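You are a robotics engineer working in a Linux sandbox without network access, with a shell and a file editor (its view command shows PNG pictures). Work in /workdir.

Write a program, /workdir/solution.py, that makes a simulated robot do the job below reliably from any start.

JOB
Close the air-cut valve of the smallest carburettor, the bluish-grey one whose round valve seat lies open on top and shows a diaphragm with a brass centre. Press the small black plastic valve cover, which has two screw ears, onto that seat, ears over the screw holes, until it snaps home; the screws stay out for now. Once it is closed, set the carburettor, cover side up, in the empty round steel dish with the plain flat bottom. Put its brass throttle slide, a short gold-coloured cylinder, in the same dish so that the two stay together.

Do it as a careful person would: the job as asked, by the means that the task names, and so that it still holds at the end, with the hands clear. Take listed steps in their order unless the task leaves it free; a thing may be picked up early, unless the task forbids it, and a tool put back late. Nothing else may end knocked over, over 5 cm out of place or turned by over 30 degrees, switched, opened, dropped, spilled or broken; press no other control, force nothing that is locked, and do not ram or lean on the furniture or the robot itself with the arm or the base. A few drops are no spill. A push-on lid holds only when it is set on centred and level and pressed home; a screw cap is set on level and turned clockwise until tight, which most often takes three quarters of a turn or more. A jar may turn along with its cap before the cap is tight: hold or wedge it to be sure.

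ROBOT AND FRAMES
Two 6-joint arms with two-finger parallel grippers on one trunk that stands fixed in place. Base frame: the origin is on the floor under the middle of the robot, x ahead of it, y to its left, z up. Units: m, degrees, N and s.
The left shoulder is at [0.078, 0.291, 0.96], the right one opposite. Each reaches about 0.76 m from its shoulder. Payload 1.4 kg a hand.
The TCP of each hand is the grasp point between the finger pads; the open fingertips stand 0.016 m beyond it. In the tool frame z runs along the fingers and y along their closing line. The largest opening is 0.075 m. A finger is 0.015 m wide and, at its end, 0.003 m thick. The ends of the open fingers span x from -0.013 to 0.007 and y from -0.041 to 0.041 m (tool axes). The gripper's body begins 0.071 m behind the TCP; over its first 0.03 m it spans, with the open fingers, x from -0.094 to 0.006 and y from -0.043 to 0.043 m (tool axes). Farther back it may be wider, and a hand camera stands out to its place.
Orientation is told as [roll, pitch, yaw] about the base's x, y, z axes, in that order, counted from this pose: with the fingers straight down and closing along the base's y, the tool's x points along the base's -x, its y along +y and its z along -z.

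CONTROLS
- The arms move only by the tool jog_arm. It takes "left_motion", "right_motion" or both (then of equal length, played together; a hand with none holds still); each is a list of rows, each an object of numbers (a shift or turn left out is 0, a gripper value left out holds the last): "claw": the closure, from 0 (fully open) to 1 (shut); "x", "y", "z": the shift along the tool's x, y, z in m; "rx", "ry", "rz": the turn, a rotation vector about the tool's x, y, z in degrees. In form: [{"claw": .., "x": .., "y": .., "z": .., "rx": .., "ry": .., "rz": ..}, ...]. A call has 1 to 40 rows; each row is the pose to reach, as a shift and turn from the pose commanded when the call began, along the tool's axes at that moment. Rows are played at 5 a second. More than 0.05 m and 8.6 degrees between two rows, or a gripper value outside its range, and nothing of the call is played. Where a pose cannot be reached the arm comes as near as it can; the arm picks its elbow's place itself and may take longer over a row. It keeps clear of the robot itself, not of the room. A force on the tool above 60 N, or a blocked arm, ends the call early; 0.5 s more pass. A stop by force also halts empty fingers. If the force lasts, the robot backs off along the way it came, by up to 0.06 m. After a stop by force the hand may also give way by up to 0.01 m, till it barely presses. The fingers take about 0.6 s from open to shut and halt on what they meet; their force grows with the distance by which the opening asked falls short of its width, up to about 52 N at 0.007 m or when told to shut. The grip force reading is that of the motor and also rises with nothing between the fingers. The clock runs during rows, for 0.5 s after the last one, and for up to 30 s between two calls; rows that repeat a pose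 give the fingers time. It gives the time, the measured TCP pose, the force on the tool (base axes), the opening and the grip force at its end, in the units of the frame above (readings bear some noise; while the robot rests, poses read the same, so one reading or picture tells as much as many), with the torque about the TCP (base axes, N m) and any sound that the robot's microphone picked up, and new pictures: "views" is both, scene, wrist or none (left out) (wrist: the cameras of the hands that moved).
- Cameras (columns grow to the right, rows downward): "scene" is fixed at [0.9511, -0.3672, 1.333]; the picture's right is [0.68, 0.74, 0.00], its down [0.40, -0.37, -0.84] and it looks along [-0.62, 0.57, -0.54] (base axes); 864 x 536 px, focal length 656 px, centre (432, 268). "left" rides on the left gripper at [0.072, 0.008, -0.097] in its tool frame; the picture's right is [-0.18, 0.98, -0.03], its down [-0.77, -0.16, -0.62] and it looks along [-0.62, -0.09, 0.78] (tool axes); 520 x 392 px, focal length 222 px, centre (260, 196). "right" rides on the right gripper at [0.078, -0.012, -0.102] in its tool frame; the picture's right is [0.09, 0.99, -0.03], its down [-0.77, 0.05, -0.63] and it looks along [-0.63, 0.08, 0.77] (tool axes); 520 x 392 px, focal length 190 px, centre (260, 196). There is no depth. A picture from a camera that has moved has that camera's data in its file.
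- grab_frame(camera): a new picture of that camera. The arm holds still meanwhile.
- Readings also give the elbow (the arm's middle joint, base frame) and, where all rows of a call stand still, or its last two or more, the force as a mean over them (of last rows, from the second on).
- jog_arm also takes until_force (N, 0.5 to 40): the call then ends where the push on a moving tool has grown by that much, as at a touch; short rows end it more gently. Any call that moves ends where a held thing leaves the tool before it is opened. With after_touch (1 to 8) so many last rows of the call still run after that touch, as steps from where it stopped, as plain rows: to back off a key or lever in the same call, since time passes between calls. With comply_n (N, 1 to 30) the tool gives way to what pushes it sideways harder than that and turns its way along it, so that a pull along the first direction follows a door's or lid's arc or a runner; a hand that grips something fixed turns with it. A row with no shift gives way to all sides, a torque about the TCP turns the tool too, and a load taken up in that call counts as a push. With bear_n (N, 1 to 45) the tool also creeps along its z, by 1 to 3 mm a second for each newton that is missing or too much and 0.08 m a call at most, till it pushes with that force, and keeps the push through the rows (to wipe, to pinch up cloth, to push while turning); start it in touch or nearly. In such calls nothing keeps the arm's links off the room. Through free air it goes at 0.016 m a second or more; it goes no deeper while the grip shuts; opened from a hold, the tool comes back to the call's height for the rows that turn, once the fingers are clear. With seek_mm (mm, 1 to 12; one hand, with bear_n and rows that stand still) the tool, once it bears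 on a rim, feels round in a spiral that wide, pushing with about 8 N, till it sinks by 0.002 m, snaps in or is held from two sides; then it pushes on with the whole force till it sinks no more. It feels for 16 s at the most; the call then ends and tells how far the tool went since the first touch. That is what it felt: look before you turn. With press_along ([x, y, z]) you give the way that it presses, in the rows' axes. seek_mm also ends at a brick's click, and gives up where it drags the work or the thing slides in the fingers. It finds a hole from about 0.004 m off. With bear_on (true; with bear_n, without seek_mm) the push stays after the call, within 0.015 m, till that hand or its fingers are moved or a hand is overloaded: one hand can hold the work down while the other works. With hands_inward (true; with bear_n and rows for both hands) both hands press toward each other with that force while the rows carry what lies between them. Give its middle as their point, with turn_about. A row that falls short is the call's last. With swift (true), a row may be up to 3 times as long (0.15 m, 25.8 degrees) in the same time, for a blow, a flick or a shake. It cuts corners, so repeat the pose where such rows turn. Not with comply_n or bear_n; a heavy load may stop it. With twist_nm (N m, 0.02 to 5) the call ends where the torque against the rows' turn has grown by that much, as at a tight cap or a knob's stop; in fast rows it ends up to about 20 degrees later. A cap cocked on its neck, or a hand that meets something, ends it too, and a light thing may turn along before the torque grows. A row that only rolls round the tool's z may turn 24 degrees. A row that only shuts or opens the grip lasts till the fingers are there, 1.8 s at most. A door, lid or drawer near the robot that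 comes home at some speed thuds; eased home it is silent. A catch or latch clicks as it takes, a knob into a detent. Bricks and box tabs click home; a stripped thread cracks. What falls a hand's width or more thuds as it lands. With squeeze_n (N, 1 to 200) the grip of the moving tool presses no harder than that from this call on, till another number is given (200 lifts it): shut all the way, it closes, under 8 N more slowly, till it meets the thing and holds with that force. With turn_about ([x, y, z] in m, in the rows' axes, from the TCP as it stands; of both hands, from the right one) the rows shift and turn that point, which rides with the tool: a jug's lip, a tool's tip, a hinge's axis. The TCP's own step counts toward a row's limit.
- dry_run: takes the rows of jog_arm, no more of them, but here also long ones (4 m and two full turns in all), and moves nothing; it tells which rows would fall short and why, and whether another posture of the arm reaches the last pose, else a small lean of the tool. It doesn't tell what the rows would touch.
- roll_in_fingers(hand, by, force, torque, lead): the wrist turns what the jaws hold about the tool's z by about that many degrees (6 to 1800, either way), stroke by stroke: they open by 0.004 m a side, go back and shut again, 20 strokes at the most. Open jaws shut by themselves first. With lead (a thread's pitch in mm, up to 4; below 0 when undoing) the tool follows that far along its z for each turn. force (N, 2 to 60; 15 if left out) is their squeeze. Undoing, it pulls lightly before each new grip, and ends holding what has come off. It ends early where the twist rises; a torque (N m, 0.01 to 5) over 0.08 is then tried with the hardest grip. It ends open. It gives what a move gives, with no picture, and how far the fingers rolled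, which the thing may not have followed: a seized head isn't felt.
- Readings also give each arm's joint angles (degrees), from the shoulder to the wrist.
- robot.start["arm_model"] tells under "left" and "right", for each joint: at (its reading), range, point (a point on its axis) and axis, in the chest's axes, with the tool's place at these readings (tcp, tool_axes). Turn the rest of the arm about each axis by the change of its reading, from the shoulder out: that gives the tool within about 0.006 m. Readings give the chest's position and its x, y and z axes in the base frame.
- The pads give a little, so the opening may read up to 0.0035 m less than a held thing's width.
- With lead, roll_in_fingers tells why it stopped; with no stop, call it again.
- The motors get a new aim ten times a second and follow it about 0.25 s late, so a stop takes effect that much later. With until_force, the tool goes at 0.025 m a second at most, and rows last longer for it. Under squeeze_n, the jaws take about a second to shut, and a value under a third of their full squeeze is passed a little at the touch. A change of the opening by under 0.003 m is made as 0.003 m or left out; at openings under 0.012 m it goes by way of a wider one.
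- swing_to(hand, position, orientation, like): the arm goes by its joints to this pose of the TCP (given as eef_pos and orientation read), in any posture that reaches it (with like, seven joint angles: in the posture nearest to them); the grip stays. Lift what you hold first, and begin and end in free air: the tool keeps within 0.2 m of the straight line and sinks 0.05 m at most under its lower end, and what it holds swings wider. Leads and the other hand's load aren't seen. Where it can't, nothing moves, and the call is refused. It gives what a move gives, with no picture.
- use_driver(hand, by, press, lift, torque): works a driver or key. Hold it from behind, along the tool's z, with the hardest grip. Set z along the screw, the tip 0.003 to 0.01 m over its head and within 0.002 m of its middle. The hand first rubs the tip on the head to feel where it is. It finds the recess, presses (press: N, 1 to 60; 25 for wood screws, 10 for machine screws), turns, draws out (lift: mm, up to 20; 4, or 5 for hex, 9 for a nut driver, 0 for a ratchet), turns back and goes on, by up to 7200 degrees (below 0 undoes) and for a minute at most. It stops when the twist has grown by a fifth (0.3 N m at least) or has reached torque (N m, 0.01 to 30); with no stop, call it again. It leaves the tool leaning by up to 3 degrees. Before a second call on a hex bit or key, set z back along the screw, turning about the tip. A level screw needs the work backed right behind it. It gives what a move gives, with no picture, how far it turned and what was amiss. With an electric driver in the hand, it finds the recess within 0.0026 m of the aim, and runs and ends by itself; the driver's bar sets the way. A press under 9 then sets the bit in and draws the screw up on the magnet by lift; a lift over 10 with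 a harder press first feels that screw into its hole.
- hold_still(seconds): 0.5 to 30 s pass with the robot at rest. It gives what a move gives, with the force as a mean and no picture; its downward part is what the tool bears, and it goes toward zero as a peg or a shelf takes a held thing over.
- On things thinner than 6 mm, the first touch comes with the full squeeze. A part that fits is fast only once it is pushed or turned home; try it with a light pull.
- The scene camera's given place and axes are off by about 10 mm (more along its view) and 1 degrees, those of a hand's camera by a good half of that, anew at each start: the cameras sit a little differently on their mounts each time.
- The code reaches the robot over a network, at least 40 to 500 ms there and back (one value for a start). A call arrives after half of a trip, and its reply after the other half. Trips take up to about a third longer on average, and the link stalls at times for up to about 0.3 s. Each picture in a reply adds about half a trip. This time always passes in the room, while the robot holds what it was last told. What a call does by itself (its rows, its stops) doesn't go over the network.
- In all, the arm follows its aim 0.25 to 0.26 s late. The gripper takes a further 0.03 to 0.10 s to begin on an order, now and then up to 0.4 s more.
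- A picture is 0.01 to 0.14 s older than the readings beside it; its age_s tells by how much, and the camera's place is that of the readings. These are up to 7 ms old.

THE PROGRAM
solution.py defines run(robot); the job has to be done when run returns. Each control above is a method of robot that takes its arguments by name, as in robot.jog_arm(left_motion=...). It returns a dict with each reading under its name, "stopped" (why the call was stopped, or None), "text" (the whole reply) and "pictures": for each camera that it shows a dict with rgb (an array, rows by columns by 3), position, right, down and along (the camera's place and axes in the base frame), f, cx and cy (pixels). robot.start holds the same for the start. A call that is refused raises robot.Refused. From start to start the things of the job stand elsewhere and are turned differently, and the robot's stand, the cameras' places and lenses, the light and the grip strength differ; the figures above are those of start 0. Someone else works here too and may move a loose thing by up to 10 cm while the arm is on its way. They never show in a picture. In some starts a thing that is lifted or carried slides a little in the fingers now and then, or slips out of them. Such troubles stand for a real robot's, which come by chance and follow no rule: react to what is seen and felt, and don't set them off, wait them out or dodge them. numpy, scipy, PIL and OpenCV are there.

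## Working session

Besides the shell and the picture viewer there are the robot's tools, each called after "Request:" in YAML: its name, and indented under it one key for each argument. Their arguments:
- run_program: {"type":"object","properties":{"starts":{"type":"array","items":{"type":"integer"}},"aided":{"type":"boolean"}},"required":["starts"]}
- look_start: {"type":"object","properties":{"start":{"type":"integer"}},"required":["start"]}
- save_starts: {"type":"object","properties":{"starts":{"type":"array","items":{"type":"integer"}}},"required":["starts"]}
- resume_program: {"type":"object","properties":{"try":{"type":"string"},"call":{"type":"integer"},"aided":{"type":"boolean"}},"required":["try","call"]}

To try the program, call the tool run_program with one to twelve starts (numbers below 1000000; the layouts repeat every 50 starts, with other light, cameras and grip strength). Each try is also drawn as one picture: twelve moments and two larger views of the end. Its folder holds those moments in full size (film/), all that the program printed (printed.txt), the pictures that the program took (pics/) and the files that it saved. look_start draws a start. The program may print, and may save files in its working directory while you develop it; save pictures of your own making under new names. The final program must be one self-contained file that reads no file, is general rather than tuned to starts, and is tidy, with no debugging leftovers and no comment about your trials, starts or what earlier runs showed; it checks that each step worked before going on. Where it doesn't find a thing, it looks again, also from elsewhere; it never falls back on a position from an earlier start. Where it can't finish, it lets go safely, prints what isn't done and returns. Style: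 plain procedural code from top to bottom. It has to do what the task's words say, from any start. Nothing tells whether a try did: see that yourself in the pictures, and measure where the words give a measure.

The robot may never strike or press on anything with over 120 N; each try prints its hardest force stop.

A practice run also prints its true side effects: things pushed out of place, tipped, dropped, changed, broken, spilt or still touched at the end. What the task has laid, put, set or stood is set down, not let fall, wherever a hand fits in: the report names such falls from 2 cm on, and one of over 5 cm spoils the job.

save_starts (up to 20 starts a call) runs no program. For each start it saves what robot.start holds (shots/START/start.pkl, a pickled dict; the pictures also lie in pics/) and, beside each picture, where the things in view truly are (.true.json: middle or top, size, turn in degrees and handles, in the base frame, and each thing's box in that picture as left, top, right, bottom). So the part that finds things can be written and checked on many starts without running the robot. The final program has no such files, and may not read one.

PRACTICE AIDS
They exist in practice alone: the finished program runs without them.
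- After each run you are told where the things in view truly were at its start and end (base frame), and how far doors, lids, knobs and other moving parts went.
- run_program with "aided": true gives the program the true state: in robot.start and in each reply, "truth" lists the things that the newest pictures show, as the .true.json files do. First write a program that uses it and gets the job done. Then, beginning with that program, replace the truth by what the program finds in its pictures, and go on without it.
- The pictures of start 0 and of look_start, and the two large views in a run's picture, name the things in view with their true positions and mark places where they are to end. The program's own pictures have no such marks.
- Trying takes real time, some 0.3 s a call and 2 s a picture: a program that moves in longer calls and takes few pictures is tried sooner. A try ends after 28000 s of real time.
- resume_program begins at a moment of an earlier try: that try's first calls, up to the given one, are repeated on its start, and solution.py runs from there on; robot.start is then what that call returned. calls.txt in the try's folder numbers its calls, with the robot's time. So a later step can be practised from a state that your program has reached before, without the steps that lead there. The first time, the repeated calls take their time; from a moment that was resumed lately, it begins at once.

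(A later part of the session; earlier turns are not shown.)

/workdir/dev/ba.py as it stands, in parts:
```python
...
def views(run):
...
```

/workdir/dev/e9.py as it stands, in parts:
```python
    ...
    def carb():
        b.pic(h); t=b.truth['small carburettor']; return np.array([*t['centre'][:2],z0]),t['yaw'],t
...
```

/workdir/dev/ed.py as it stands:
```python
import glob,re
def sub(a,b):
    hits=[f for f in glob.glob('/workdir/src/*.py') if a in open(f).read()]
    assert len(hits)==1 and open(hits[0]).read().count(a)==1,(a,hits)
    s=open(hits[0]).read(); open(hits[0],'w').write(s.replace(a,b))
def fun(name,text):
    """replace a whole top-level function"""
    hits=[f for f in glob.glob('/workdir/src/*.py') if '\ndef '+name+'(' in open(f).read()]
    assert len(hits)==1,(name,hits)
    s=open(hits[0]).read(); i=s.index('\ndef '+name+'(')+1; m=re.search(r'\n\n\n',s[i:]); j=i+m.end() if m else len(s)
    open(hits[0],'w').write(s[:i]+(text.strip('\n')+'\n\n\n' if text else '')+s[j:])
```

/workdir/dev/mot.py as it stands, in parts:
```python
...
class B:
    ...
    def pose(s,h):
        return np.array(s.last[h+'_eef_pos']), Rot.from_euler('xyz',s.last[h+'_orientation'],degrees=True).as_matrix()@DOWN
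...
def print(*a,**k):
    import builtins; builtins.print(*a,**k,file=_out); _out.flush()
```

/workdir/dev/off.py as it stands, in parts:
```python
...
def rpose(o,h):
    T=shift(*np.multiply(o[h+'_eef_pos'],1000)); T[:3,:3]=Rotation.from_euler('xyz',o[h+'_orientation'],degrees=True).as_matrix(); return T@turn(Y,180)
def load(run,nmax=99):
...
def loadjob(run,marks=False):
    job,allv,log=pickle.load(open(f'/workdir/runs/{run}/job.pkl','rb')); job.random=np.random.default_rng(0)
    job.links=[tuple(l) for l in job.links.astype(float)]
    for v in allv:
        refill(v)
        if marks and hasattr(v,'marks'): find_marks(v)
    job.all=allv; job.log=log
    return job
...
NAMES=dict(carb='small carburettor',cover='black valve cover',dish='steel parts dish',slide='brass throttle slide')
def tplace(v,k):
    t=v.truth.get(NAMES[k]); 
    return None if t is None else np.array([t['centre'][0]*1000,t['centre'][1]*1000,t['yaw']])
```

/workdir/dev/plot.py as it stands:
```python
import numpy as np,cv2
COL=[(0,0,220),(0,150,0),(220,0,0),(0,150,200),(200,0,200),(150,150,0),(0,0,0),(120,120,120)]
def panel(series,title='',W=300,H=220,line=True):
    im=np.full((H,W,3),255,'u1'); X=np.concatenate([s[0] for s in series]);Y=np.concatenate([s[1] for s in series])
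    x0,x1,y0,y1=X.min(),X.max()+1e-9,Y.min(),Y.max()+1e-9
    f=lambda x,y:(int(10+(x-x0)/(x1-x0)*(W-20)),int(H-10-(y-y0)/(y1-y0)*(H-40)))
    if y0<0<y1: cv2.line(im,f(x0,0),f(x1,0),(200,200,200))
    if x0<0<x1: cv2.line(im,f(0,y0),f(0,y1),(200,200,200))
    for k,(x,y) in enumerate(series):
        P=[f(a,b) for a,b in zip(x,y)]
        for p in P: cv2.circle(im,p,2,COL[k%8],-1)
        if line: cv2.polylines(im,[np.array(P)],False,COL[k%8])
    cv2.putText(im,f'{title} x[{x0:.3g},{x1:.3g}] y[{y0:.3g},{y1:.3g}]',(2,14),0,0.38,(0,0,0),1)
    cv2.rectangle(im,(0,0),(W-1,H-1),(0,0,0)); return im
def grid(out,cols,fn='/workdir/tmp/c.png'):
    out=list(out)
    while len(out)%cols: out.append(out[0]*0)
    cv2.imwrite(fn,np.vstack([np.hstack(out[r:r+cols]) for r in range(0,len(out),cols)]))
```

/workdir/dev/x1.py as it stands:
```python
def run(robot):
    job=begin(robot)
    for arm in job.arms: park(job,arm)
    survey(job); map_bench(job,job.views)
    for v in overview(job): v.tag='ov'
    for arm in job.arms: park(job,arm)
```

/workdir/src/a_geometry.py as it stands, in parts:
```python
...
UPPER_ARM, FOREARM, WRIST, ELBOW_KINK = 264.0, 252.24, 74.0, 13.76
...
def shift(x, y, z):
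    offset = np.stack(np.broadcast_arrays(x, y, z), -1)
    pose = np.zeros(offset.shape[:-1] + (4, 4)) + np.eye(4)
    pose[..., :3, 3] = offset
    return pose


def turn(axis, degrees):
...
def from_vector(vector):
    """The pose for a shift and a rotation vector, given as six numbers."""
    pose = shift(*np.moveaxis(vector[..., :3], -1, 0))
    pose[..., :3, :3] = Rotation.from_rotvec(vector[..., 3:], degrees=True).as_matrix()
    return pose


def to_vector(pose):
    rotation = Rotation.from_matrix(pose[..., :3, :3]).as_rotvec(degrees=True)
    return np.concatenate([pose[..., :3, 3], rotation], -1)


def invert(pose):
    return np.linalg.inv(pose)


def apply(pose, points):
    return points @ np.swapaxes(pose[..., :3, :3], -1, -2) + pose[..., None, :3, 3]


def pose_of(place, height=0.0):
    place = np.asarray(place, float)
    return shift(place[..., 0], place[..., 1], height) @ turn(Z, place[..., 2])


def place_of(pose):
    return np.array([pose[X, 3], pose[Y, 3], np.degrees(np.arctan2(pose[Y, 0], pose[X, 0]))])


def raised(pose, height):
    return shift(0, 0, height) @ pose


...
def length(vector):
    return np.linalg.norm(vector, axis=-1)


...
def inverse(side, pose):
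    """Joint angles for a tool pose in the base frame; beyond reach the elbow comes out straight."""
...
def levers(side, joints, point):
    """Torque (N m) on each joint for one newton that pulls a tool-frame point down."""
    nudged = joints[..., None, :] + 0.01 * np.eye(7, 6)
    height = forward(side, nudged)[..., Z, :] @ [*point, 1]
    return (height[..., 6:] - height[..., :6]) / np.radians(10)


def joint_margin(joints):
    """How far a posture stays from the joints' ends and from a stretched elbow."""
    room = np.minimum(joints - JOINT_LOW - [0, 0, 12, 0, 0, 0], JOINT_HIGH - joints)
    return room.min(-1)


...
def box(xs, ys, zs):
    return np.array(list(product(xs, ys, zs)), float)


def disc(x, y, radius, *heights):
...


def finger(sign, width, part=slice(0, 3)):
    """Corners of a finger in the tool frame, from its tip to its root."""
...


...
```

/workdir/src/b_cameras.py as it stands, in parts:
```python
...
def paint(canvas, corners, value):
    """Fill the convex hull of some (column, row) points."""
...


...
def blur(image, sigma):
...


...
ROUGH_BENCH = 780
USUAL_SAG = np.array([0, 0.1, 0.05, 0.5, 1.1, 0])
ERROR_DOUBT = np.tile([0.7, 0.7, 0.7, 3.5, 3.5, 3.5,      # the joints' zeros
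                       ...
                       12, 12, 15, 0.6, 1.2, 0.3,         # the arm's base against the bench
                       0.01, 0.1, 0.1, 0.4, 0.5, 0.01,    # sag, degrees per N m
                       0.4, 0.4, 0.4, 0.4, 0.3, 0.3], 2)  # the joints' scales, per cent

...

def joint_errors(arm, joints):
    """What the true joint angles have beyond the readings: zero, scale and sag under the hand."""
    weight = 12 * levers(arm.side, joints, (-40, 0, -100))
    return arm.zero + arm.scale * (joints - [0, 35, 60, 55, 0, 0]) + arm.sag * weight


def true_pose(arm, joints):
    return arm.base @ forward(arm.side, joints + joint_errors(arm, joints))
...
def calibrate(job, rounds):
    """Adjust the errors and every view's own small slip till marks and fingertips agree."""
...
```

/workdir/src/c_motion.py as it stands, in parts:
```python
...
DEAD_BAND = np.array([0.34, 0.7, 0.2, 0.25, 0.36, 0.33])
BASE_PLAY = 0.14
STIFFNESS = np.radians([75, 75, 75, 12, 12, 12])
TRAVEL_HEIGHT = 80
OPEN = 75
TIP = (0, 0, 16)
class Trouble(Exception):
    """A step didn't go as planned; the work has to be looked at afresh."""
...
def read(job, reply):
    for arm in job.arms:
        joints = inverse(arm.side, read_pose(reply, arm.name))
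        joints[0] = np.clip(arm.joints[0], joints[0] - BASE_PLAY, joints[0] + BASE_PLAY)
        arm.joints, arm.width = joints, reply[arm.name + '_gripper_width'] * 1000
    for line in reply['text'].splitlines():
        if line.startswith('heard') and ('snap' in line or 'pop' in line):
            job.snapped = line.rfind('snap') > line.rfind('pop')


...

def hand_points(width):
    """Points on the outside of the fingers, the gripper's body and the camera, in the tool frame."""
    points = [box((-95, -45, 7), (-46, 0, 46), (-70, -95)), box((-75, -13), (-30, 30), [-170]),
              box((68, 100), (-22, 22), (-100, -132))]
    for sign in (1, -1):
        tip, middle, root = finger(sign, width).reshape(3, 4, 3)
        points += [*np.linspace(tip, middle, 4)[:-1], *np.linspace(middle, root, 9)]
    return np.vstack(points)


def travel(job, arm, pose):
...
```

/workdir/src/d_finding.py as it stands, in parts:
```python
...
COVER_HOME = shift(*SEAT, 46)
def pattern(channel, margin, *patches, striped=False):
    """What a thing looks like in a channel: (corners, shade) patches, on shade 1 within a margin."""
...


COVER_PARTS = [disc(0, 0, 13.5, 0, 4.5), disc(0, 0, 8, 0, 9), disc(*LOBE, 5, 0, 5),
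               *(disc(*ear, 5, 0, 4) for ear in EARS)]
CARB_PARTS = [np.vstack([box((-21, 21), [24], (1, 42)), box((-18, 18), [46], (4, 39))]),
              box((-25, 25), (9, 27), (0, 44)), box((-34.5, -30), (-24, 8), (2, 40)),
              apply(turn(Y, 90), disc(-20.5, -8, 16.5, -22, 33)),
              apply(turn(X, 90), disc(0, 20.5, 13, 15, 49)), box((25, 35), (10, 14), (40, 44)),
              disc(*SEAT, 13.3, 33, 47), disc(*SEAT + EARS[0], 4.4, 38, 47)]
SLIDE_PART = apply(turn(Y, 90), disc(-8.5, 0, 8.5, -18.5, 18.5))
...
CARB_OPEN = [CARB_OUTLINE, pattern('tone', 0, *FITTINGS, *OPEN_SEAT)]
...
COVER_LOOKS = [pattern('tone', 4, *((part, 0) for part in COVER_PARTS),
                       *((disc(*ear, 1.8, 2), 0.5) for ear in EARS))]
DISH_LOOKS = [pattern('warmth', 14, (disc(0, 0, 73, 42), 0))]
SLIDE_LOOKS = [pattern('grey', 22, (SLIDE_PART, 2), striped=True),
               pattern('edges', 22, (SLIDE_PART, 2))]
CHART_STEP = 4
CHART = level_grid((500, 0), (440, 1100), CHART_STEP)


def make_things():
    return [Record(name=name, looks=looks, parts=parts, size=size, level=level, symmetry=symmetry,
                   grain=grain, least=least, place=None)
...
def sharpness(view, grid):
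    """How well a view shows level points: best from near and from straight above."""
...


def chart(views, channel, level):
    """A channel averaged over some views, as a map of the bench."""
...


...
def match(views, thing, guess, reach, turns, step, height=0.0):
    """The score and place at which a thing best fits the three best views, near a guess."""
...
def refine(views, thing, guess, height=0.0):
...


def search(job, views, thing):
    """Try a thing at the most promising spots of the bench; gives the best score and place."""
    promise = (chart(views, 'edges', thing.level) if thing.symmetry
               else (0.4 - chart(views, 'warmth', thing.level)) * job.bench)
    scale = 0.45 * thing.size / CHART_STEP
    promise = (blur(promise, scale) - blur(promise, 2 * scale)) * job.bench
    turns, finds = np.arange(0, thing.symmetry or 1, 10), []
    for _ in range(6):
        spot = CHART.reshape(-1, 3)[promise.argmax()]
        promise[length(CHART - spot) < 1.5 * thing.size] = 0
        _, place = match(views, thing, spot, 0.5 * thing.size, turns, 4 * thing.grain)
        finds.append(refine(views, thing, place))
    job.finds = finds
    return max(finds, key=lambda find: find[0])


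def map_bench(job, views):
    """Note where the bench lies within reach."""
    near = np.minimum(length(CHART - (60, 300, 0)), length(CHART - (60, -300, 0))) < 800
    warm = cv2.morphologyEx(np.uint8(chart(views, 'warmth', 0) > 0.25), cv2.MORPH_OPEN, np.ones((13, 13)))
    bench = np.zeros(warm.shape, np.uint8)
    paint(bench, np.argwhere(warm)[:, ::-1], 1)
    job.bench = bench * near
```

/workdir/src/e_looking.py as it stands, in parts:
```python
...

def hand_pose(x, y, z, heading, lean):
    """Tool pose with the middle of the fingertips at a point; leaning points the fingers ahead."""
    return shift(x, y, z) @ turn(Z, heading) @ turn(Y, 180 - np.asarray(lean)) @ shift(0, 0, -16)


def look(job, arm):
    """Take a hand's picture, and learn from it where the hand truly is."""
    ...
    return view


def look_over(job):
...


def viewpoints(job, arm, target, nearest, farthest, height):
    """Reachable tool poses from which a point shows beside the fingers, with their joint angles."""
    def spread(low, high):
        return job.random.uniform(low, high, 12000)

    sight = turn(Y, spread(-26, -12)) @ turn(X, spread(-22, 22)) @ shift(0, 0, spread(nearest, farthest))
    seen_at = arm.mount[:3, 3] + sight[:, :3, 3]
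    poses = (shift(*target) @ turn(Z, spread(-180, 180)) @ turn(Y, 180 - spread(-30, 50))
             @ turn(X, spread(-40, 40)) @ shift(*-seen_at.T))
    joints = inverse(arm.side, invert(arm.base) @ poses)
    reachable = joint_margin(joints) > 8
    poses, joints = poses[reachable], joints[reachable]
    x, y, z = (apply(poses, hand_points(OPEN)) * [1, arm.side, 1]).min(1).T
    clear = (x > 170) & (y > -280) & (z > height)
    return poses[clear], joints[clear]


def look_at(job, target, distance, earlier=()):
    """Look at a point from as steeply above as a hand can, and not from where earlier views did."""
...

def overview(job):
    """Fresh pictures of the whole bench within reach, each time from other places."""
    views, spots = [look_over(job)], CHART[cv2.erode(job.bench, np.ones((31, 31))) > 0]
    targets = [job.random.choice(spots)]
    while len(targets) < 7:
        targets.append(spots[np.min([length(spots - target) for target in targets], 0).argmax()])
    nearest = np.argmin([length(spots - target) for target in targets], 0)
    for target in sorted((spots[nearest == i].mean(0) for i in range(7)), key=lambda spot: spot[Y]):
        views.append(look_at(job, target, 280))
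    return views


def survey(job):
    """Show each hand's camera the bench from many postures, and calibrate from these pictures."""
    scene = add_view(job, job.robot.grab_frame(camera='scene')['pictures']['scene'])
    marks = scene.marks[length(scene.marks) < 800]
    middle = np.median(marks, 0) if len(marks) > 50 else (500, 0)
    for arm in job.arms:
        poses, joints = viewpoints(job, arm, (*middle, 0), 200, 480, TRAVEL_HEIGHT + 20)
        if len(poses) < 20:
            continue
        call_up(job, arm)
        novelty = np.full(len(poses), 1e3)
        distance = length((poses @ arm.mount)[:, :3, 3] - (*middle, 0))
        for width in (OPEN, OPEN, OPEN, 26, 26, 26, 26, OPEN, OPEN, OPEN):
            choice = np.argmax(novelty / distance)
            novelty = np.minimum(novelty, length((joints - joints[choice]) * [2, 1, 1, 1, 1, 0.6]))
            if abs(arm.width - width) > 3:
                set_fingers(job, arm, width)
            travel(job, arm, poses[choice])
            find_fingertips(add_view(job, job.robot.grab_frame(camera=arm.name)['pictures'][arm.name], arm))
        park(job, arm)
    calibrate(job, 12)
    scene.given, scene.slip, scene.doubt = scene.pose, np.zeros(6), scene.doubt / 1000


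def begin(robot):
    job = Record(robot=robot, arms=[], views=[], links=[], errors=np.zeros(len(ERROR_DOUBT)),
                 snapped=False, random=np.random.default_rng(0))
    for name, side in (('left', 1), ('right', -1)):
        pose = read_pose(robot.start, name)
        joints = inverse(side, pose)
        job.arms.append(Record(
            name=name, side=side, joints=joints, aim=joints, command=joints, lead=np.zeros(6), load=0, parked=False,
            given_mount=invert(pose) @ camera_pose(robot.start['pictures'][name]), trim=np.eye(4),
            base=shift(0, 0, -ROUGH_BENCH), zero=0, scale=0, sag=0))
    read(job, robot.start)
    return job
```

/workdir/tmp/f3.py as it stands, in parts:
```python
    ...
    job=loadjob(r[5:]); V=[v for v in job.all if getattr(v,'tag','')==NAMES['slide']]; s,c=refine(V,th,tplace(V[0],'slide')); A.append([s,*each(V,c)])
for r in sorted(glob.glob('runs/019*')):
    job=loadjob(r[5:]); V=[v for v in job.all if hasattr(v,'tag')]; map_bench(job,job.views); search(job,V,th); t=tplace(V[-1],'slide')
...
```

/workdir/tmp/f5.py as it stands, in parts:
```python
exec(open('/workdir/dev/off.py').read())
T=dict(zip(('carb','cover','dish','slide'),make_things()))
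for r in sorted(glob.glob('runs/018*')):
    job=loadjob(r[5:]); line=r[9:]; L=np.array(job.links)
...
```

```bash
cd /workdir && cat > tmp/k1.py <<'EOF'
exec(open('/workdir/dev/off.py').read())
# free-ish camera poses for all starts -> tmp/poses.pkl
D=[]
for r in sorted(glob.glob('runs/018*')+glob.glob('runs/019*')+glob.glob('runs/015*')):
    job,allv,log=pickle.load(open(r+'/job.pkl','rb')); job.links=np.array(job.links,float); L=job.links
    for v in job.views: v.doubt=np.repeat([6,1.5],3)
    calibrate(job,3); n=np.bincount(L[:,:2].astype(int).ravel(),minlength=len(job.views)); rows=[]
    for v,k in zip(job.views,n):
        if v.arm and k>250:
            h=v.arm.name; Q=[inverse(v.arm.side,rpose(o,h)) for _,_,o in log[:v.n+1] if h+'_eef_pos' in o]; Q=np.array(Q); d=np.zeros(6)
            for st in np.diff(Q,axis=0): d=np.clip(d+st/.15,-1,1)
            rows.append((v.arm.side,Q[-1],d,v.pose))
    D.append((r,rows,[a.given_mount for a in job.arms],job.errors))
pickle.dump(D,open('tmp/poses.pkl','wb')); print(sum(len(d[1]) for d in D))
E=np.array([d[3] for d in D]).reshape(-1,5,6); print(E.mean(0)); print(E.std(0))
EOF
python tmp/k1.py
cat > tmp/k2.py <<'EOF'
exec(open('/workdir/dev/off.py').read())
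D=pickle.load(open('tmp/poses.pkl','rb')); W=np.repeat([1/.5,1/.12],3)
def fk(side,q,g):
    q=np.moveaxis(q,-1,0); G=from_vector(g.reshape(-1,6))
    return (shift(60,300*side,960)@turn(Z,q[0])@G[0]@shift(20,0,0)@turn(Y,q[1])@shift(0,0,UPPER_ARM)@G[1]@turn(Y,q[2])@shift(0,0,FOREARM)@G[2]@turn(Y,q[3]+ELBOW_KINK)@shift(0,0,WRIST)@G[3]@turn(X,q[4])@G[4]@turn(Z,q[5])@shift(44,0,166.3))
P=[]; names=None
for r,rows,mounts,err in D:
    for a,side in enumerate((1,-1)):
        R=[x for x in rows if x[0]==side]
        if len(R)<8: continue
        q=np.array([x[1] for x in R]); d=np.array([x[2] for x in R]); C=np.array([x[3] for x in R]); e0=err.reshape(2,5,6)[a]
        def f(dq=0,m=np.zeros(6),b=np.zeros(6),g=np.zeros(30)):
            T=shift(450,0,100)@from_vector(e0[2]+b)@shift(-450,0,-880)@fk(side,q+e0[0]+dq,g)@mounts[a]@from_vector(e0[1]+m)
            return to_vector(invert(C)@T)*W
        r0=f(); I=np.eye(6)*1e-3; Jq=[(f(dq=e)-r0)*1e3 for e in I]
        sc=np.c_[np.einsum('nji,nj->ni',C[:,:3,:3],C[:,:3,3]-[450,0,0])/100,np.zeros((len(q),3))]*W
        own=Jq+[(f(m=e)-r0)*1e3 for e in I]+[(f(b=e)-r0)*1e3 for e in I]+[sc]
        w=12*levers(side,q,(-40,0,-100)); wc=levers(side,q,(85,0,-120)); F={}
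        for j in range(6):
            F[f'dir{j}']=Jq[j]*d[:,j:j+1]; F[f'scale{j}']=Jq[j]*q[:,j:j+1]/100
            if 0<j<5: F[f'sag{j}']=Jq[j]*w[:,j:j+1]
            if j>2: F[f'cam{j}']=Jq[j]*(wc-w/12)[:,j:j+1]; F[f'sgn{j}']=Jq[j]*np.tanh((w+wc)[:,j:j+1]/.05)
        for i,e in enumerate(np.eye(30)*1e-3): F[f'g{i//6}_{"xyzRPY"[i%6]}']=(f(g=e)-r0)*1e3
        P.append((r0.ravel(),np.array(own).reshape(len(own),-1).T,np.array(list(F.values())).reshape(len(F),-1).T,q)); names=list(F)
pickle.dump((P,names),open('tmp/k2.pkl','wb'))
def cost(shared,private=()):
    A=[];B=[];dof=0
    for r0,own,F,q in P:
        O=np.c_[own,F[:,[names.index(n) for n in private]]]; Q,s,_=np.linalg.svd(O,full_matrices=False); Q=Q[:,s>1e-2]
        M=np.c_[F[:,[names.index(n) for n in shared]],r0]; M=M-Q@(Q.T@M); A.append(M); dof+=len(M)-Q.shape[1]
    A=np.vstack(A); x=np.linalg.solve(A[:,:-1].T@A[:,:-1]+np.eye(len(shared))*.1,-A[:,:-1].T@A[:,-1]); res=A[:,:-1]@x+A[:,-1]
    return np.sqrt((res**2).sum()/dof),x,res.reshape(-1,6).std(0)/W
S=[]; print(cost(S))
for it in range(12):
    b=min((n for n in names if n not in S),key=lambda n:cost(S+[n])[0]); S.append(b); print(b,'%.3f'%cost(S)[0],end='; ')
print(dict(zip(S,cost(S)[1].round(2).tolist())),cost(S)[2]); V=[]
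for it in range(6):
    b=min((n for n in names if n not in V),key=lambda n:cost(S,V+[n])[0]); V.append(b); print(b,'%.3f'%cost(S,V)[0],end='; ')
EOF
python tmp/k2.py
```

```text
573
[[-0.06 -0.15 -0.04 -0.16 -0.31 -0.96]
 [-0.48 -0.56 -2.03  0.26 -0.08 -0.02]
 [ 5.39 -3.49 -1.78 -0.01 -0.72  0.  ]
 [ 0.   -0.01 -0.01 -0.04 -0.1   0.  ]
 [-0.13  0.02 -0.09  0.03  0.04 -0.05]]
[[0.26 0.13 0.1  2.26 1.37 1.93]
 [3.71 3.27 9.38 0.28 0.28 0.39]
 [9.86 9.37 4.44 0.09 0.27 0.03]
 [0.   0.01 0.01 0.03 0.06 0.  ]
 [0.06 0.03 0.05 0.02 0.02 0.02]]
(np.float64(1.5476381841190507), array([], dtype=float64), array([0.78, 0.79, 0.69, 0.11, 0.16, 0.15]))
dir0 1.311; sgn3 1.226; sag4 1.146; sag1 1.086; sag3 1.053; dir5 1.044; scale1 1.035; dir1 1.025; sgn4 1.018; g1_R 1.013; dir4 1.008; sgn5 1.006; {'dir0': -0.14, 'sgn3': 0.1, 'sag4': 0.43, 'sag1': 0.04, 'sag3': 0.3, 'dir5': -0.03, 'scale1': 0.46, 'dir1': -0.03, 'sgn4': 0.07, 'g1_R': 0.05, 'dir4': -0.04, 'sgn5': 0.02} [0.58 0.59 0.48 0.06 0.07 0.07]
g1_R 0.968; scale1 0.954; scale0 0.941; g1_Y 0.935; g3_z 0.926; dir3 0.920; 
```

```bash
cd /workdir && cat > tmp/k3.py <<'EOF'
exec(open('/workdir/dev/off.py').read())
th=make_things()[1]; line=''; E=[]; SL=[]
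for r in sorted(glob.glob('runs/018*')):
    job=loadjob(r[5:]); job.views[0].doubt=np.repeat([14,.8],3); calibrate(job,3); E.append(job.errors); SL+=[v.slip for v in job.views if v.arm and v.slip.any()]
    V=[v for v in job.all if getattr(v,'tag','')==NAMES['cover']]
    s,c=match(V,th,tplace(V[0],'cover'),16,np.zeros(1),4*th.grain); a,b=[refine([v],th,c)[1] for v in V]; line+=' %.1f'%length((a-b)[:2])
print(line); E=np.reshape(E,(-1,5,6)); print(E.mean(0)[2:]); print(E.std(0)[2:]); print(np.std(SL,0))
EOF
python tmp/k3.py; python - <<'EOF'
exec(open('dev/ed.py').read())
sub("USUAL_SAG = np.array([0, 0.1, 0.05, 0.5, 1.1, 0])","USUAL_SAG = np.array([0, 0.07, 0.03, 0.3, 0.43, 0])\nPLAY = np.array([0.14, 0.1, 0.1, 0.1, 0.07, 0])")
fun('joint_errors','''
def joint_errors(arm, joints):
    """What the true joint angles have beyond the readings: zero, scale, sag and play."""
    weight = 12 * levers(arm.side, joints, (-30, 0, -100))
    return (arm.zero + arm.scale * (joints - [0, 35, 60, 55, 0, 0])
            + arm.sag * weight + PLAY * np.tanh(weight / 0.05))
''')
sub("0.01, 0.1, 0.1, 0.4, 0.5, 0.01,    #","0.01, 0.05, 0.05, 0.1, 0.1, 0.01,  #")
sub("0.4, 0.4, 0.4, 0.4, 0.3, 0.3], 2)  #","0.2, 0.4, 0.2, 0.1, 0.1, 0.05], 2)  #")
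sub("BASE_PLAY = 0.14\n","")
sub("joints[0] - BASE_PLAY, joints[0] + BASE_PLAY","joints[0] - PLAY[0], joints[0] + PLAY[0]")
EOF
python tmp/k3.py
```

```text
 0.4 0.9 1.6 2.8 1.0 1.1 0.3 0.8 0.3 1.6 0.8 4.8
[[ 0.15  0.11 10.22 -0.03 -0.97 -0.  ]
 [ 0.   -0.02 -0.   -0.07 -0.22  0.  ]
 [ 0.38  0.27  0.29  0.23  0.16 -0.05]]
[[7.65 2.25 6.89 0.16 0.41 0.04]
 [0.   0.03 0.04 0.14 0.1  0.  ]
 [0.26 0.28 0.18 0.19 0.05 0.03]]
[0.48 0.54 0.47 0.07 0.08 0.07]
 0.6 0.5 1.5 2.6 1.4 1.1 1.0 0.9 0.4 1.6 0.8 4.9
[[ 0.24  0.04  9.37 -0.04 -0.93 -0.  ]
 [ 0.   -0.    0.01 -0.    0.06  0.  ]
 [ 0.25  0.2   0.12  0.02 -0.01 -0.03]]
[[7.77 2.07 6.9  0.16 0.39 0.04]
 [0.   0.02 0.02 0.04 0.03 0.  ]
 [0.17 0.24 0.1  0.02 0.02 0.01]]
[0.49 0.55 0.49 0.07 0.06 0.07]
```

```bash
cd /workdir && cat > tmp/k4.py <<'EOF'
exec(open('/workdir/dev/off.py').read())
P,names=pickle.load(open('tmp/k2.pkl','rb')); D=pickle.load(open('tmp/poses.pkl','rb'))
S={'dir0': -0.14, 'sgn3': 0.1, 'sag4': 0.43, 'sag1': 0.04, 'sag3': 0.3, 'dir5': -0.03, 'scale1': 0.46, 'dir1': -0.03, 'sgn4': 0.07, 'dir4': -0.04}
x=np.array([S.get(n,0) for n in names]); A=[]
for r0,own,F,q in P:
    r=r0+F@x; r=r-own@np.linalg.lstsq(own,r,rcond=1e-4)[0]; r=r.reshape(-1,6); J=own[:,:6].reshape(-1,6,6); d0=F[:,names.index('dir0')].reshape(-1,6)
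    for i in range(1,len(q)):
        e=-np.linalg.solve(J[i].T@J[i]+np.eye(6)*4,J[i].T@r[i]); d=d0[i]@J[i][:,0]/(J[i][:,0]@J[i][:,0]); A.append([*e,d,*(q[i]-q[i-1]),*q[i]])
A=np.array(A); print(A[:,:6].std(0))
o=[panel([(A[:,7],A[:,0]-.14*A[:,6])],'e0 vs dq0',480,300,False),panel([(A[:,14],A[:,0]*A[:,6])],'e0*dir vs q1',480,300,False),panel([(A[:,12],A[:,0])],'res0 vs dq5',480,300,False)]
o+=[panel([(A[:,13+j],A[:,j])],f'e{j} vs q',480,300,False) for j in (0,1,2)]
grid(o,3)
EOF
python tmp/k4.py
```

```text
[0.08 0.13 0.19 0.1  0.07 0.08]
```

View /workdir/tmp/c.png

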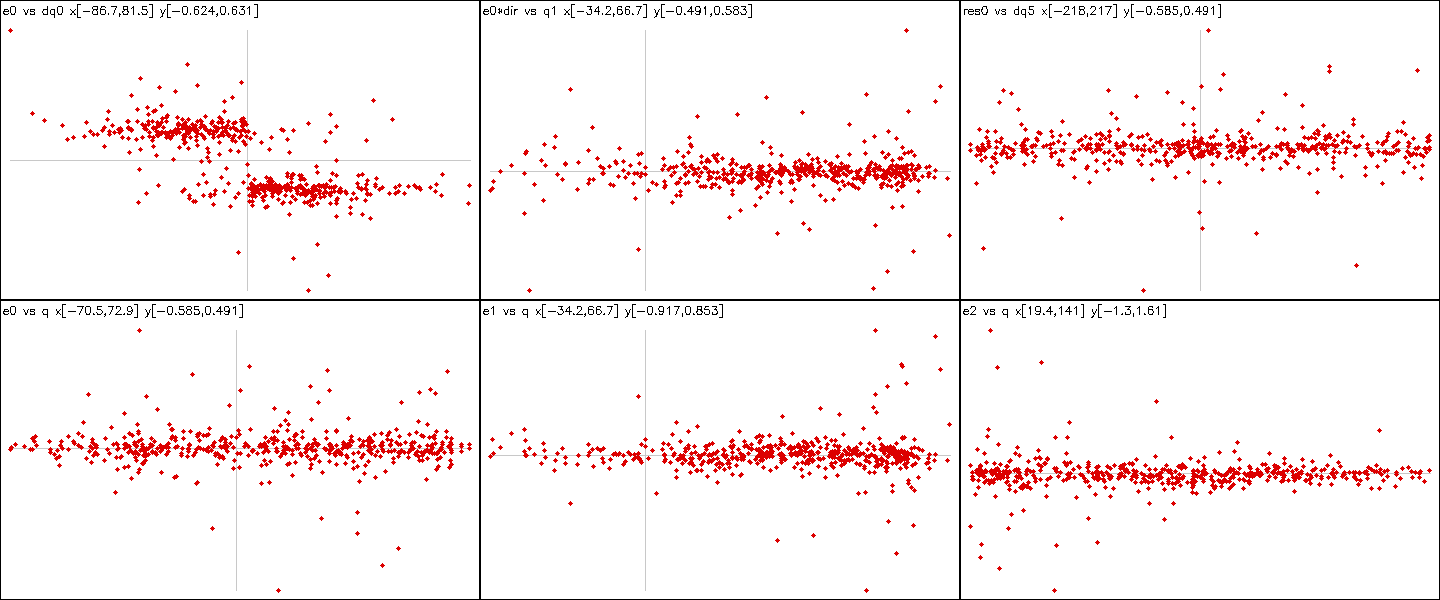

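```bash
cd /workdir && python - <<'EOF'
exec(open('dev/ed.py').read())
fun('hand_pose','')
fun('make_things','''
def hand_pose(x, y, z, heading, lean, back=0.0):
    """Tool pose with the fingertips' middle some way behind a point; leaning points them ahead."""
    return (shift(x, y, z + PAD_SKIN) @ turn(Z, heading) @ shift(-back, 0, 0)
            @ turn(Y, 180 - lean) @ shift(0, 0, -TIP[Z]))


def grip(pose, width, opening, cost=0.0, presses=False):
    """A way to hold a thing: the tool's pose in its frame and the width that the fingers meet."""
    return Record(pose=pose, width=width, opening=opening, cost=cost, presses=presses)


def finger_span(lean, height):
    """How far a finger reaches behind and ahead of its tip's middle, up to a height above that."""
    lean = np.radians(lean)
    behind = 7 * np.cos(lean) + (height + 7 * np.sin(lean)) * max(np.tan(lean), 0)
    ahead = 6 * np.cos(lean) + (height - 6 * np.sin(lean)) * max(np.tan(np.pi / 4 - lean), 0)
    return behind, ahead


def carb_grips():
    """By the float bowl from either end, across the throat, or by the flange."""
    grips = []
    for lean in (15, 25, 35, 45, 52):
        grips.append(grip(hand_pose(0, 18, 16, -90, lean, finger_span(lean, 26)[1]), 49, OPEN,
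                          abs(lean - 35) / 60))
    for lean in (-10, 0, 10, 20):
        grips.append(grip(hand_pose(0, 18, 16, 90, lean, -finger_span(lean, 26)[0]), 49, OPEN,
                          abs(lean) / 50))
    for lean, heading in product((0, 15, 30, 43, 52), (90, -90)):
        grips.append(grip(hand_pose(-0.5, 0, 18, heading, lean, lean / 10), 68, OPEN,
                          1 + (lean > 50)))
    for lean in (37, 45, 52):
        grips.append(grip(hand_pose(-26.5, -8, 14, 0, lean, finger_span(lean, 30)[1]), 34, 52, 1))
    return grips


def low_pose(heading, lean, height):
    """Tool pose over a low thing's middle, with the fingers' lowest corner at a height."""
    back = np.interp(lean, (-10, 0, 10, 20, 30, 50), (1, 0, -1.5, -3.5, -4.5, -4.5))
    return hand_pose(0, 0, height + 7 * abs(np.sin(np.radians(lean))), heading, lean, back)


def cover_grips():
    """By the rim between the ears; to press it home, the fingers must leave its foot free."""
    return ([grip(low_pose(heading + flip, lean, 2.2), 25, 41,
                  abs(heading - 116) / 30 + (lean / 20) ** 2, presses=True)
             for heading, flip, lean in product((104, 116, 128), (0, 180), (-10, 0, 10, 20, 30))]
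            + [grip(low_pose(heading + flip, lean, 0.5), 25, 41, abs(heading - 116) / 30 + lean / 100)
               for heading, flip, lean in product((96, 116, 136), (0, 180), (0, 15, 30, 40, 48))])


def slide_grips():
    return [grip(low_pose(heading + flip, lean, 3), width, width + 18, heading / 180 + lean / 100)
            for (heading, width), flip, lean in product(((0, 16), (90, 36)), (0, 180),
                                                        (0, 12, 24, 34, 42, 49))]


def make_things():
    """Size is the radius, level the height of what shows best, sure the score of a clear sighting."""
    return [Record(name=name, looks=looks, parts=parts, grips=grips, size=size, level=level,
                   symmetry=symmetry, grain=grain, sure=sure, place=None)
            for name, looks, parts, grips, size, level, symmetry, grain, sure in (
                ('carburettor', CARB_OPEN, CARB_PARTS, carb_grips(), 60, 46, 360, 0.5, 0.62),
                ('valve cover', COVER_LOOKS, COVER_PARTS, cover_grips(), 23, 3, 360, 0.3, 0.85),
                ('dish', DISH_LOOKS, [disc(0, 0, 75, 0, 42)], [], 75, 42, 0, 1.0, 0.7),
                ('throttle slide', SLIDE_LOOKS, [SLIDE_PART], slide_grips(), 21, 8.5, 180, 0.35, 0.6))]
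''')
sub("CHART_STEP = 4\n","SLIDE_IN_DISH = [pattern('warmth', 6, (SLIDE_PART, 2))]\nPAD_SKIN = 2.2\nCHART_STEP = 4\n")
fun('search','''
def search(job, views, thing):
    """The places on the bench that look most like a thing, the best first."""
    promise = (chart(views, 'edges', thing.level) if thing is not job.dish
               else (0.4 - chart(views, 'warmth', thing.level)) * job.bench)
    scale = 0.45 * thing.size / CHART_STEP
    promise = (blur(promise, scale) - blur(promise, 2 * scale)) * job.bench
    for other in others(job, thing):
        if other.size > thing.size and other is not job.dish:
            promise[length(CHART[..., :2] - other.place[:2]) < 0.6 * other.size] = 0
    turns, finds = np.arange(0, thing.symmetry or 1, 12), []
    for _ in range(4 if thing.size > 50 else 8):
        spot = CHART.reshape(-1, 3)[promise.argmax()]
        promise[length(CHART - spot) < 1.5 * thing.size] = 0
        _, place = match(views, thing, spot, 0.5 * thing.size, turns, 4 * thing.grain)
        finds.append(refine(views, thing, place))
    return [place for _, place in sorted(finds, key=lambda find: -find[0])]


def others(job, *things):
    return [other for other in job.things
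            if other.place is not None and not any(other is thing for thing in things)]
''')
fun('map_bench','''
def map_bench(job):
    """Note where the bench lies within reach, and how far each spot is from its edge."""
    warm = np.uint8(chart(job.views, 'warmth', 0) > 0.25)
    warm = cv2.morphologyEx(warm, cv2.MORPH_OPEN, np.ones((13, 13))) * (FROM_SHOULDER < 900)
    if not warm.any():
        raise Trouble('the bench is not to be seen')
    bench = np.zeros(warm.shape, np.uint8)
    paint(bench, np.argwhere(warm)[:, ::-1], 1)
    job.bench = (bench > 0) & (FROM_SHOULDER < 780)
    job.from_edge = cv2.distanceTransform(bench, cv2.DIST_L2, 5) * CHART_STEP
''')
sub("CHART_STEP)\n\n\ndef hand_pose","CHART_STEP)\nFROM_SHOULDER = length(abs(CHART) - (60, 300, 0))\n\n\ndef hand_pose")
fun('overview','''
def overview(job):
    """Take fresh pictures from above, each time from other places, till they cover the bench."""
    map_bench(job)
    job.overview = [look_over(job)]
    unseen = job.bench & (FROM_SHOULDER < 730)
    for side in (1, -1):
        for _ in range(7):
            need = blur(np.float32(unseen), 12) * (CHART[..., Y] * side > 0)
            if need.max() < 0.3:
                break
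            target = job.random.choice(CHART[need > 0.9 * need.max()])
            job.overview.append(look_at(job, target, 280))
            seen = cv2.erode(sharpness(job.overview[-1], CHART), np.ones((7, 7))) > 0.1
            unseen &= ~seen & (length(CHART - target) > 60)


def inspect(job, thing, guess):
    """Look at a place closely from two sides; gives the score and place of the thing there."""
    target, views = (*guess[:2], thing.level), []
    for _ in range(2):
        views.append(look_at(job, target, max(150, 2.8 * thing.size), views))
    job.close_ups = views
    _, place = match(views, thing, guess, 24, np.arange(0, thing.symmetry or 1, 12), 4 * thing.grain)
    return refine(views, thing, place)


def locate(job, thing):
    """Find a thing where it was last, or else by searching the bench."""
    for attempt in range(3):
        if attempt or not job.overview:
            overview(job)
        score = 0
        for guess in search(job, job.overview, thing)[:3] if thing.place is None else [thing.place]:
            find = inspect(job, thing, guess)
            if find[0] > score:
                score, thing.place = find
            if score > thing.sure:
                break
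        if score > 0.82 * thing.sure:
            return
        thing.place = None
    raise Trouble(f'the {thing.name} is not to be found')


def confirm(job, arm, thing):
    """Make sure that a thing is still in its place; a steep look also refines that place."""
    views = [look(job, arm)]
    sight = views[0].pose[:3, 3] - (*thing.place[:2], thing.level)
    steep = sight[Z] > 0.6 * length(sight) and thing is not job.dish
    if not steep:
        views.append(look_over(job))
    score, place = max((refine([view], thing, thing.place) for view in views), key=lambda find: find[0])
    if score < 0.45 * thing.sure:
        raise Trouble(f'the {thing.name} has been moved')
    if steep and score > 0.82 * thing.sure:
        thing.place = place
''')
sub("snapped=False, random=np.random.default_rng(0))","snapped=False, overview=[], things=make_things(), random=np.random.default_rng(0))\n    job.carb, job.cover, job.dish, job.slide = job.things")
fun('hand_points','''
def hand_points(width):
    """Points on the fingers, the gripper's body and the camera with its stalk, in the tool frame."""
    points = [[TIP], box((-95, -45, 7), (-46, 0, 46), (-70, -95)), box((-75, -13), (-30, 30), [-170]),
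              box((68, 84, 100), (-22, 0, 22), (-100, -116, -132)), box((10, 30, 50), [0], [-112])]
    for sign in (1, -1):
        tip, middle, root = finger(sign, width).reshape(3, 4, 3)
        points += [*np.linspace(tip, middle, 4)[:-1], *np.linspace(middle, root, 9)]
    return np.vstack(points)
''')
EOF
cat > src/f_planning.py <<'EOF'
# ---------------------------------------------------------------- planning

HOP_COST = 2.0
APPROACH = shift(0, 0, -55)
DISH_FLOOR = 1.5
CARB_IN_DISH = shift(14, 3, DISH_FLOOR)


def clearance(job, points, *ignored):
    """The least gap between each set of points and the things or the robot's own cross-bar.

    A set whose first point is in the dish is kept within the dish's wall, any other outside it.
    """
    gap = np.maximum(points[..., X] - 140, points[..., Z] - 130)
    for thing in others(job, *ignored):
        local = apply(invert(pose_of(thing.place)), points)
        if thing is job.dish:
            out = length(local[..., :2]) - np.interp(local[..., Z], (0, 42), (65, 73))
            out = np.where(out[..., :1] < 0, np.maximum(-out, out - 14), out - 3)
            gap = np.minimum(gap, np.maximum(out, local[..., Z] - 42))
        else:
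            for part in thing.parts:
                gap = np.minimum(gap, np.maximum(part.min(0) - local, local - part.max(0)).max(-1))
    return gap.min(-1)


def strain(arm, poses):
    """How awkward tool poses are for an arm; infinite where it can't reach them."""
    joints = inverse(arm.side, invert(arm.base) @ poses) - arm.zero
    margin = joint_margin(joints)
    cost = (np.maximum(50 - joints[..., 2], 0) / 30) ** 2 + (np.maximum(15 - margin, 0) / 12) ** 2
    return np.where(margin > 3, cost, np.inf)


def efforts(job, thing, poses, *ignored, room=None):
    """Cost of picking up or setting down a thing: a row for each arm and grip, a column for each pose."""
    table = []
    for arm, grip in product(job.arms, thing.grips):
        tool = poses @ grip.pose
        cost = grip.cost / 2 + strain(arm, tool)
        usable = np.isfinite(cost)
        tool = tool[usable]
        points = hand_points(grip.width + room if room else grip.opening)
        low = points[apply(grip.pose, points)[:, Z] < 60]
        gap = clearance(job, apply(tool, low), thing, *ignored)
        cost[usable] += (np.where(gap > -3, (np.maximum(9 - gap, 0) / 6) ** 2, np.inf)
                         + (strain(arm, tool @ APPROACH) + strain(arm, raised(tool, 55))) / 5)
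        table.append(cost)
    return np.array(table)


def resting_poses(job, thing):
    """Where a thing is, followed by some poses on clear bench where it could be put meanwhile."""
    clutter = blur(chart(job.overview, 'edges', 0), 3) > 0.2
    clutter |= cv2.dilate(chart(job.overview, 'warmth', 0), np.ones((19, 19))) < 0.15
    free = (job.from_edge > 0.8 * thing.size + 14) & (FROM_SHOULDER < 640) & (CHART[..., X] > 220)
    for other in others(job):
        distance = length(CHART[..., :2] - other.place[:2]) - other.size
        clutter &= distance > 30
        free &= distance < 450 if other is thing else distance > thing.size + 20
    free &= cv2.distanceTransform(np.uint8(~clutter), cv2.DIST_L2, 3) * CHART_STEP > thing.size + 40
    places = job.random.choice(CHART[free], 1500 if free.any() else 0)
    places[:, 2] = job.random.uniform(-180, 180, len(places))
    return pose_of(np.vstack([thing.place, places]))


def cost_to_go(table, arrival):
    """Least cost from each pose, where ending in a pose has its own cost of arrival."""
    cost = arrival
    for _ in range(3):
        cost = np.minimum(cost, HOP_COST + (table + (table + cost).min(1)[:, None]).min(0))
    return cost


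def next_hop(job, thing, poses, table, arrival):
    """Arm, grip and goal of the next move from the first pose; None where no move helps."""
    way = length(poses[:, :3, 3] - poses[0, :3, 3]) / 500
    total = HOP_COST + table[:, :1] + table + way + cost_to_go(table, arrival)
    if total.min() >= arrival[0]:
        return None
    row, column = np.unravel_index(total.argmin(), total.shape)
    return *list(product(job.arms, thing.grips))[row], poses[column]


def slide_goals(job):
    """Poses for the slide in the dish beside the carburettor's flange, and their efforts."""
    poses = np.array([pose_of((*job.dish.place[:2], job.carb.place[2] + bearing), height)
                      @ shift(out, 0, 0) @ turn(Z, yaw) for bearing, out, yaw, height
                      in product(range(150, 241, 15), (36, 43), (60, 90, 120), (7, 17))])
    poses = poses[clearance(job, apply(poses, SLIDE_PART[::5]), job.slide) > 1]
    return poses, efforts(job, job.slide, poses, room=5) + poses[:, Z, 3] / 10


def carb_goals(job):
    """Poses for the carburettor in the dish; their efforts count that of adding the slide."""
    poses = shift(*job.dish.place[:2], 0) @ turn(Z, np.arange(0, 360, 15)) @ CARB_IN_DISH
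    table, place = efforts(job, job.carb, poses, room=10), job.carb.place
    for column in np.flatnonzero(np.isfinite(table.min(0))):
        job.carb.place = place_of(poses[column])
        table[:, column] += slide_goals(job)[1].min(initial=12)
    job.carb.place = place
    return poses, table


def plan_to_dish(job, thing):
    goals, last = carb_goals(job) if thing is job.carb else slide_goals(job)
    poses = resting_poses(job, thing)
    table = np.hstack([efforts(job, thing, poses), last])
    arrival = np.r_[np.full(len(poses), np.inf), np.zeros(len(goals))]
    return next_hop(job, thing, np.vstack([poses, goals]), table, arrival)


def pressing_efforts(job, carb_poses):
    """Cost of pressing the cover home, for each arm and grip and each pose of the carburettor."""
    seats = carb_poses @ COVER_HOME
    return np.array([(grip.cost if grip.presses else np.inf) + 6 * strain(arm, seats @ grip.pose)
                     + strain(arm, raised(seats, 55) @ grip.pose)
                     for arm, grip in product(job.arms, job.cover.grips)])


def plan_closing(job):
    """The thing to move next on the way to a closed valve, and its hop; a goal of None is the seat."""
    carb_poses, cover_poses = resting_poses(job, job.carb), resting_poses(job, job.cover)
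    pressing = pressing_efforts(job, carb_poses)
    start = np.r_[0, np.full(len(cover_poses) - 1, np.inf)]
    table, unhindered = efforts(job, job.cover, cover_poses), efforts(job, job.cover, cover_poses, job.carb)
    here, elsewhere = ((pressing + (costs + cost_to_go(costs, start)).min(1)[:, None]).min(0)
                       for costs in (table, unhindered))
    hop = next_hop(job, job.carb, carb_poses, efforts(job, job.carb, carb_poses),
                   np.r_[here[0], elsewhere[1:]])
    if hop or np.isinf(here[0]):
        return job.carb, hop
    direct = table + pressing[:, :1]
    arm, grip = list(product(job.arms, job.cover.grips))[direct[:, 0].argmin()]
    return job.cover, next_hop(job, job.cover, cover_poses, table, direct.min(0)) or (arm, grip, None)


def plan_nudge(job):
    """Arm and path on which shut fingers push the carburettor round, its bowl toward the robot."""
    options, angles = [], np.linspace(-10, 30, 9)
    swing = pose_of(job.carb.place) @ shift(0, 25, 0) @ turn(Z, -angles) @ shift(0, -25, 0)
    for arm, heading, lean in product(job.arms, range(90, 271, 15), (30, 38, 45, 52)):
        path = swing @ hand_pose(30, -37, 28, heading + angles, lean, finger_span(lean, 19)[1])
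        gap = min(clearance(job, apply(path, hand_points(0)), job.carb).min(),
                  clearance(job, apply(path[0], hand_points(0))))
        options.append((strain(arm, path).max() + abs(heading - 170) / 60 + abs(lean - 45) / 30
                        + (0 if gap > 0 else np.inf), arm, path))
    cost, arm, path = min(options, key=lambda option: option[0])
    if np.isinf(cost):
        raise Trouble('the carburettor is out of reach')
    return arm, path


EOF
cat > tmp/p1.py <<'EOF'
exec(open('/workdir/dev/off.py').read())
def show(g): 
    z=g.pose[:3,2]; y=g.pose[:3,1]; h=np.degrees(np.arctan2(-y[0],y[1])); return 'w%d h%d l%d'%(g.width,round(h),round(np.degrees(np.arcsin(z[0]*np.cos(np.radians(h))+z[1]*np.sin(np.radians(h))))))
def simulate(job):
    line=''; stage=0
    for it in range(10):
        if stage==0: th,hop=plan_closing(job)
        else: th=(job.carb,job.slide)[stage-1]; hop=plan_to_dish(job,th)
        if not hop:
            if th is not job.carb: return line+' STUCK'
            try: plan_nudge(job)
            except Trouble: return line+' STUCK nudge'
            job.carb.place=place_of(pose_of(job.carb.place)@shift(0,25,0)@turn(Z,-30)@shift(0,-25,0)); line+=' |nudge'; continue
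        arm,g,goal=hop; line+=f' |{th.name[-5:]} {arm.name[0]} {show(g)}'
        if goal is None: stage=1; job.cover.place=None; line+=' PRESS'; continue
        th.place=place_of(goal)
        if goal[2,3]>0: stage+=1; line+=' DISH%d'%goal[2,3]
        else: line+=' %d,%d'%tuple(th.place[:2])
        if stage==3: return line
    return line+' LOOP'
if __name__=='__main__':
  for r in sys.argv[1:]:
    job=loadjob(r); job.overview=[v for v in job.all if hasattr(v,'tag')] if r[:3]=='019' else job.views; map_bench(job); job.things=make_things(); job.carb,job.cover,job.dish,job.slide=job.things
    for k,th in zip(('carb','cover','dish','slide'),job.things): th.place=tplace(job.all[-1],k)
    t0=time.time(); print(r[9:],simulate(job),'%ds'%(time.time()-t0),flush=True)
EOF
python tmp/p1.py $(cd runs; ls -d 019* 018_start{2,4,5,7,8})
```

```text
2  |cover r w25 h116 l0 PRESS |ettor r w68 h90 l15 DISH1 |slide r w16 h0 l0 336,-128 |slide l w16 h180 l34 DISH7 9s
4  |cover r w25 h116 l0 PRESS |ettor r w68 h90 l15 DISH1 |slide r w16 h0 l12 DISH7 7s
5  |ettor r w34 h0 l37 480,-144 |cover r w25 h116 l40 520,-260 |cover r w25 h116 l0 PRESS |ettor l w34 h0 l37 DISH1 |slide l w36 h-90 l49 528,48 |slide l w16 h180 l34 DISH7 14s
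7  |nudge |nudge |nudge |nudge |nudge STUCK nudge 18s
8  |cover r w25 h116 l0 PRESS |ettor l w68 h90 l15 DISH1 |slide l w16 h180 l12 DISH7 7s
0  |nudge |ettor r w49 h-90 l52 508,-220 |cover r w25 h96 l48 532,-324 |cover r w25 h-64 l0 PRESS |ettor r w49 h90 l10 508,-168 |ettor l w34 h0 l37 DISH1 |slide l w16 h180 l34 DISH7 12s
11  |cover r w25 h116 l0 PRESS |ettor l w68 h90 l15 DISH1 |slide l w16 h180 l12 DISH7 6s
12  |cover l w25 h116 l48 528,292 |cover l w25 h-76 l-10 PRESS |ettor l w68 h90 l15 DISH1 |slide l w36 h-90 l34 DISH7 7s
15  |ettor r w34 h0 l45 536,-212 |cover r w25 h116 l40 508,-348 |cover r w25 h-64 l0 PRESS |ettor r w34 h0 l52 DISH1 |slide r w16 h180 l49 496,-4 |slide l w16 h0 l34 DISH7 8s
16  |ettor l w49 h-90 l35 416,-88 |cover r w25 h116 l0 PRESS |ettor r w34 h0 l37 DISH1 |slide l w36 h-90 l34 DISH7 9s
17  STUCK nudge 2s
18  STUCK nudge 2s
19  |cover l w25 h128 l-10 PRESS |ettor l w68 h-90 l15 DISH1 |slide l w16 h180 l12 DISH7 6s
3  |ettor l w34 h0 l52 508,-184 |ettor r w49 h90 l10 512,-204 |cover r w25 h96 l40 504,-328 |cover r w25 h-64 l0 PRESS |ettor r w49 h90 l10 496,-204 |ettor l w34 h0 l52 DISH1 |slide l w36 h90 l49 DISH17 10s
9  |ettor l w34 h0 l52 540,236 |cover r w25 h96 l48 552,104 |cover l w25 h-64 l-10 PRESS |ettor l w34 h0 l52 DISH1 |slide l w16 h180 l49 DISH17 6s
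```

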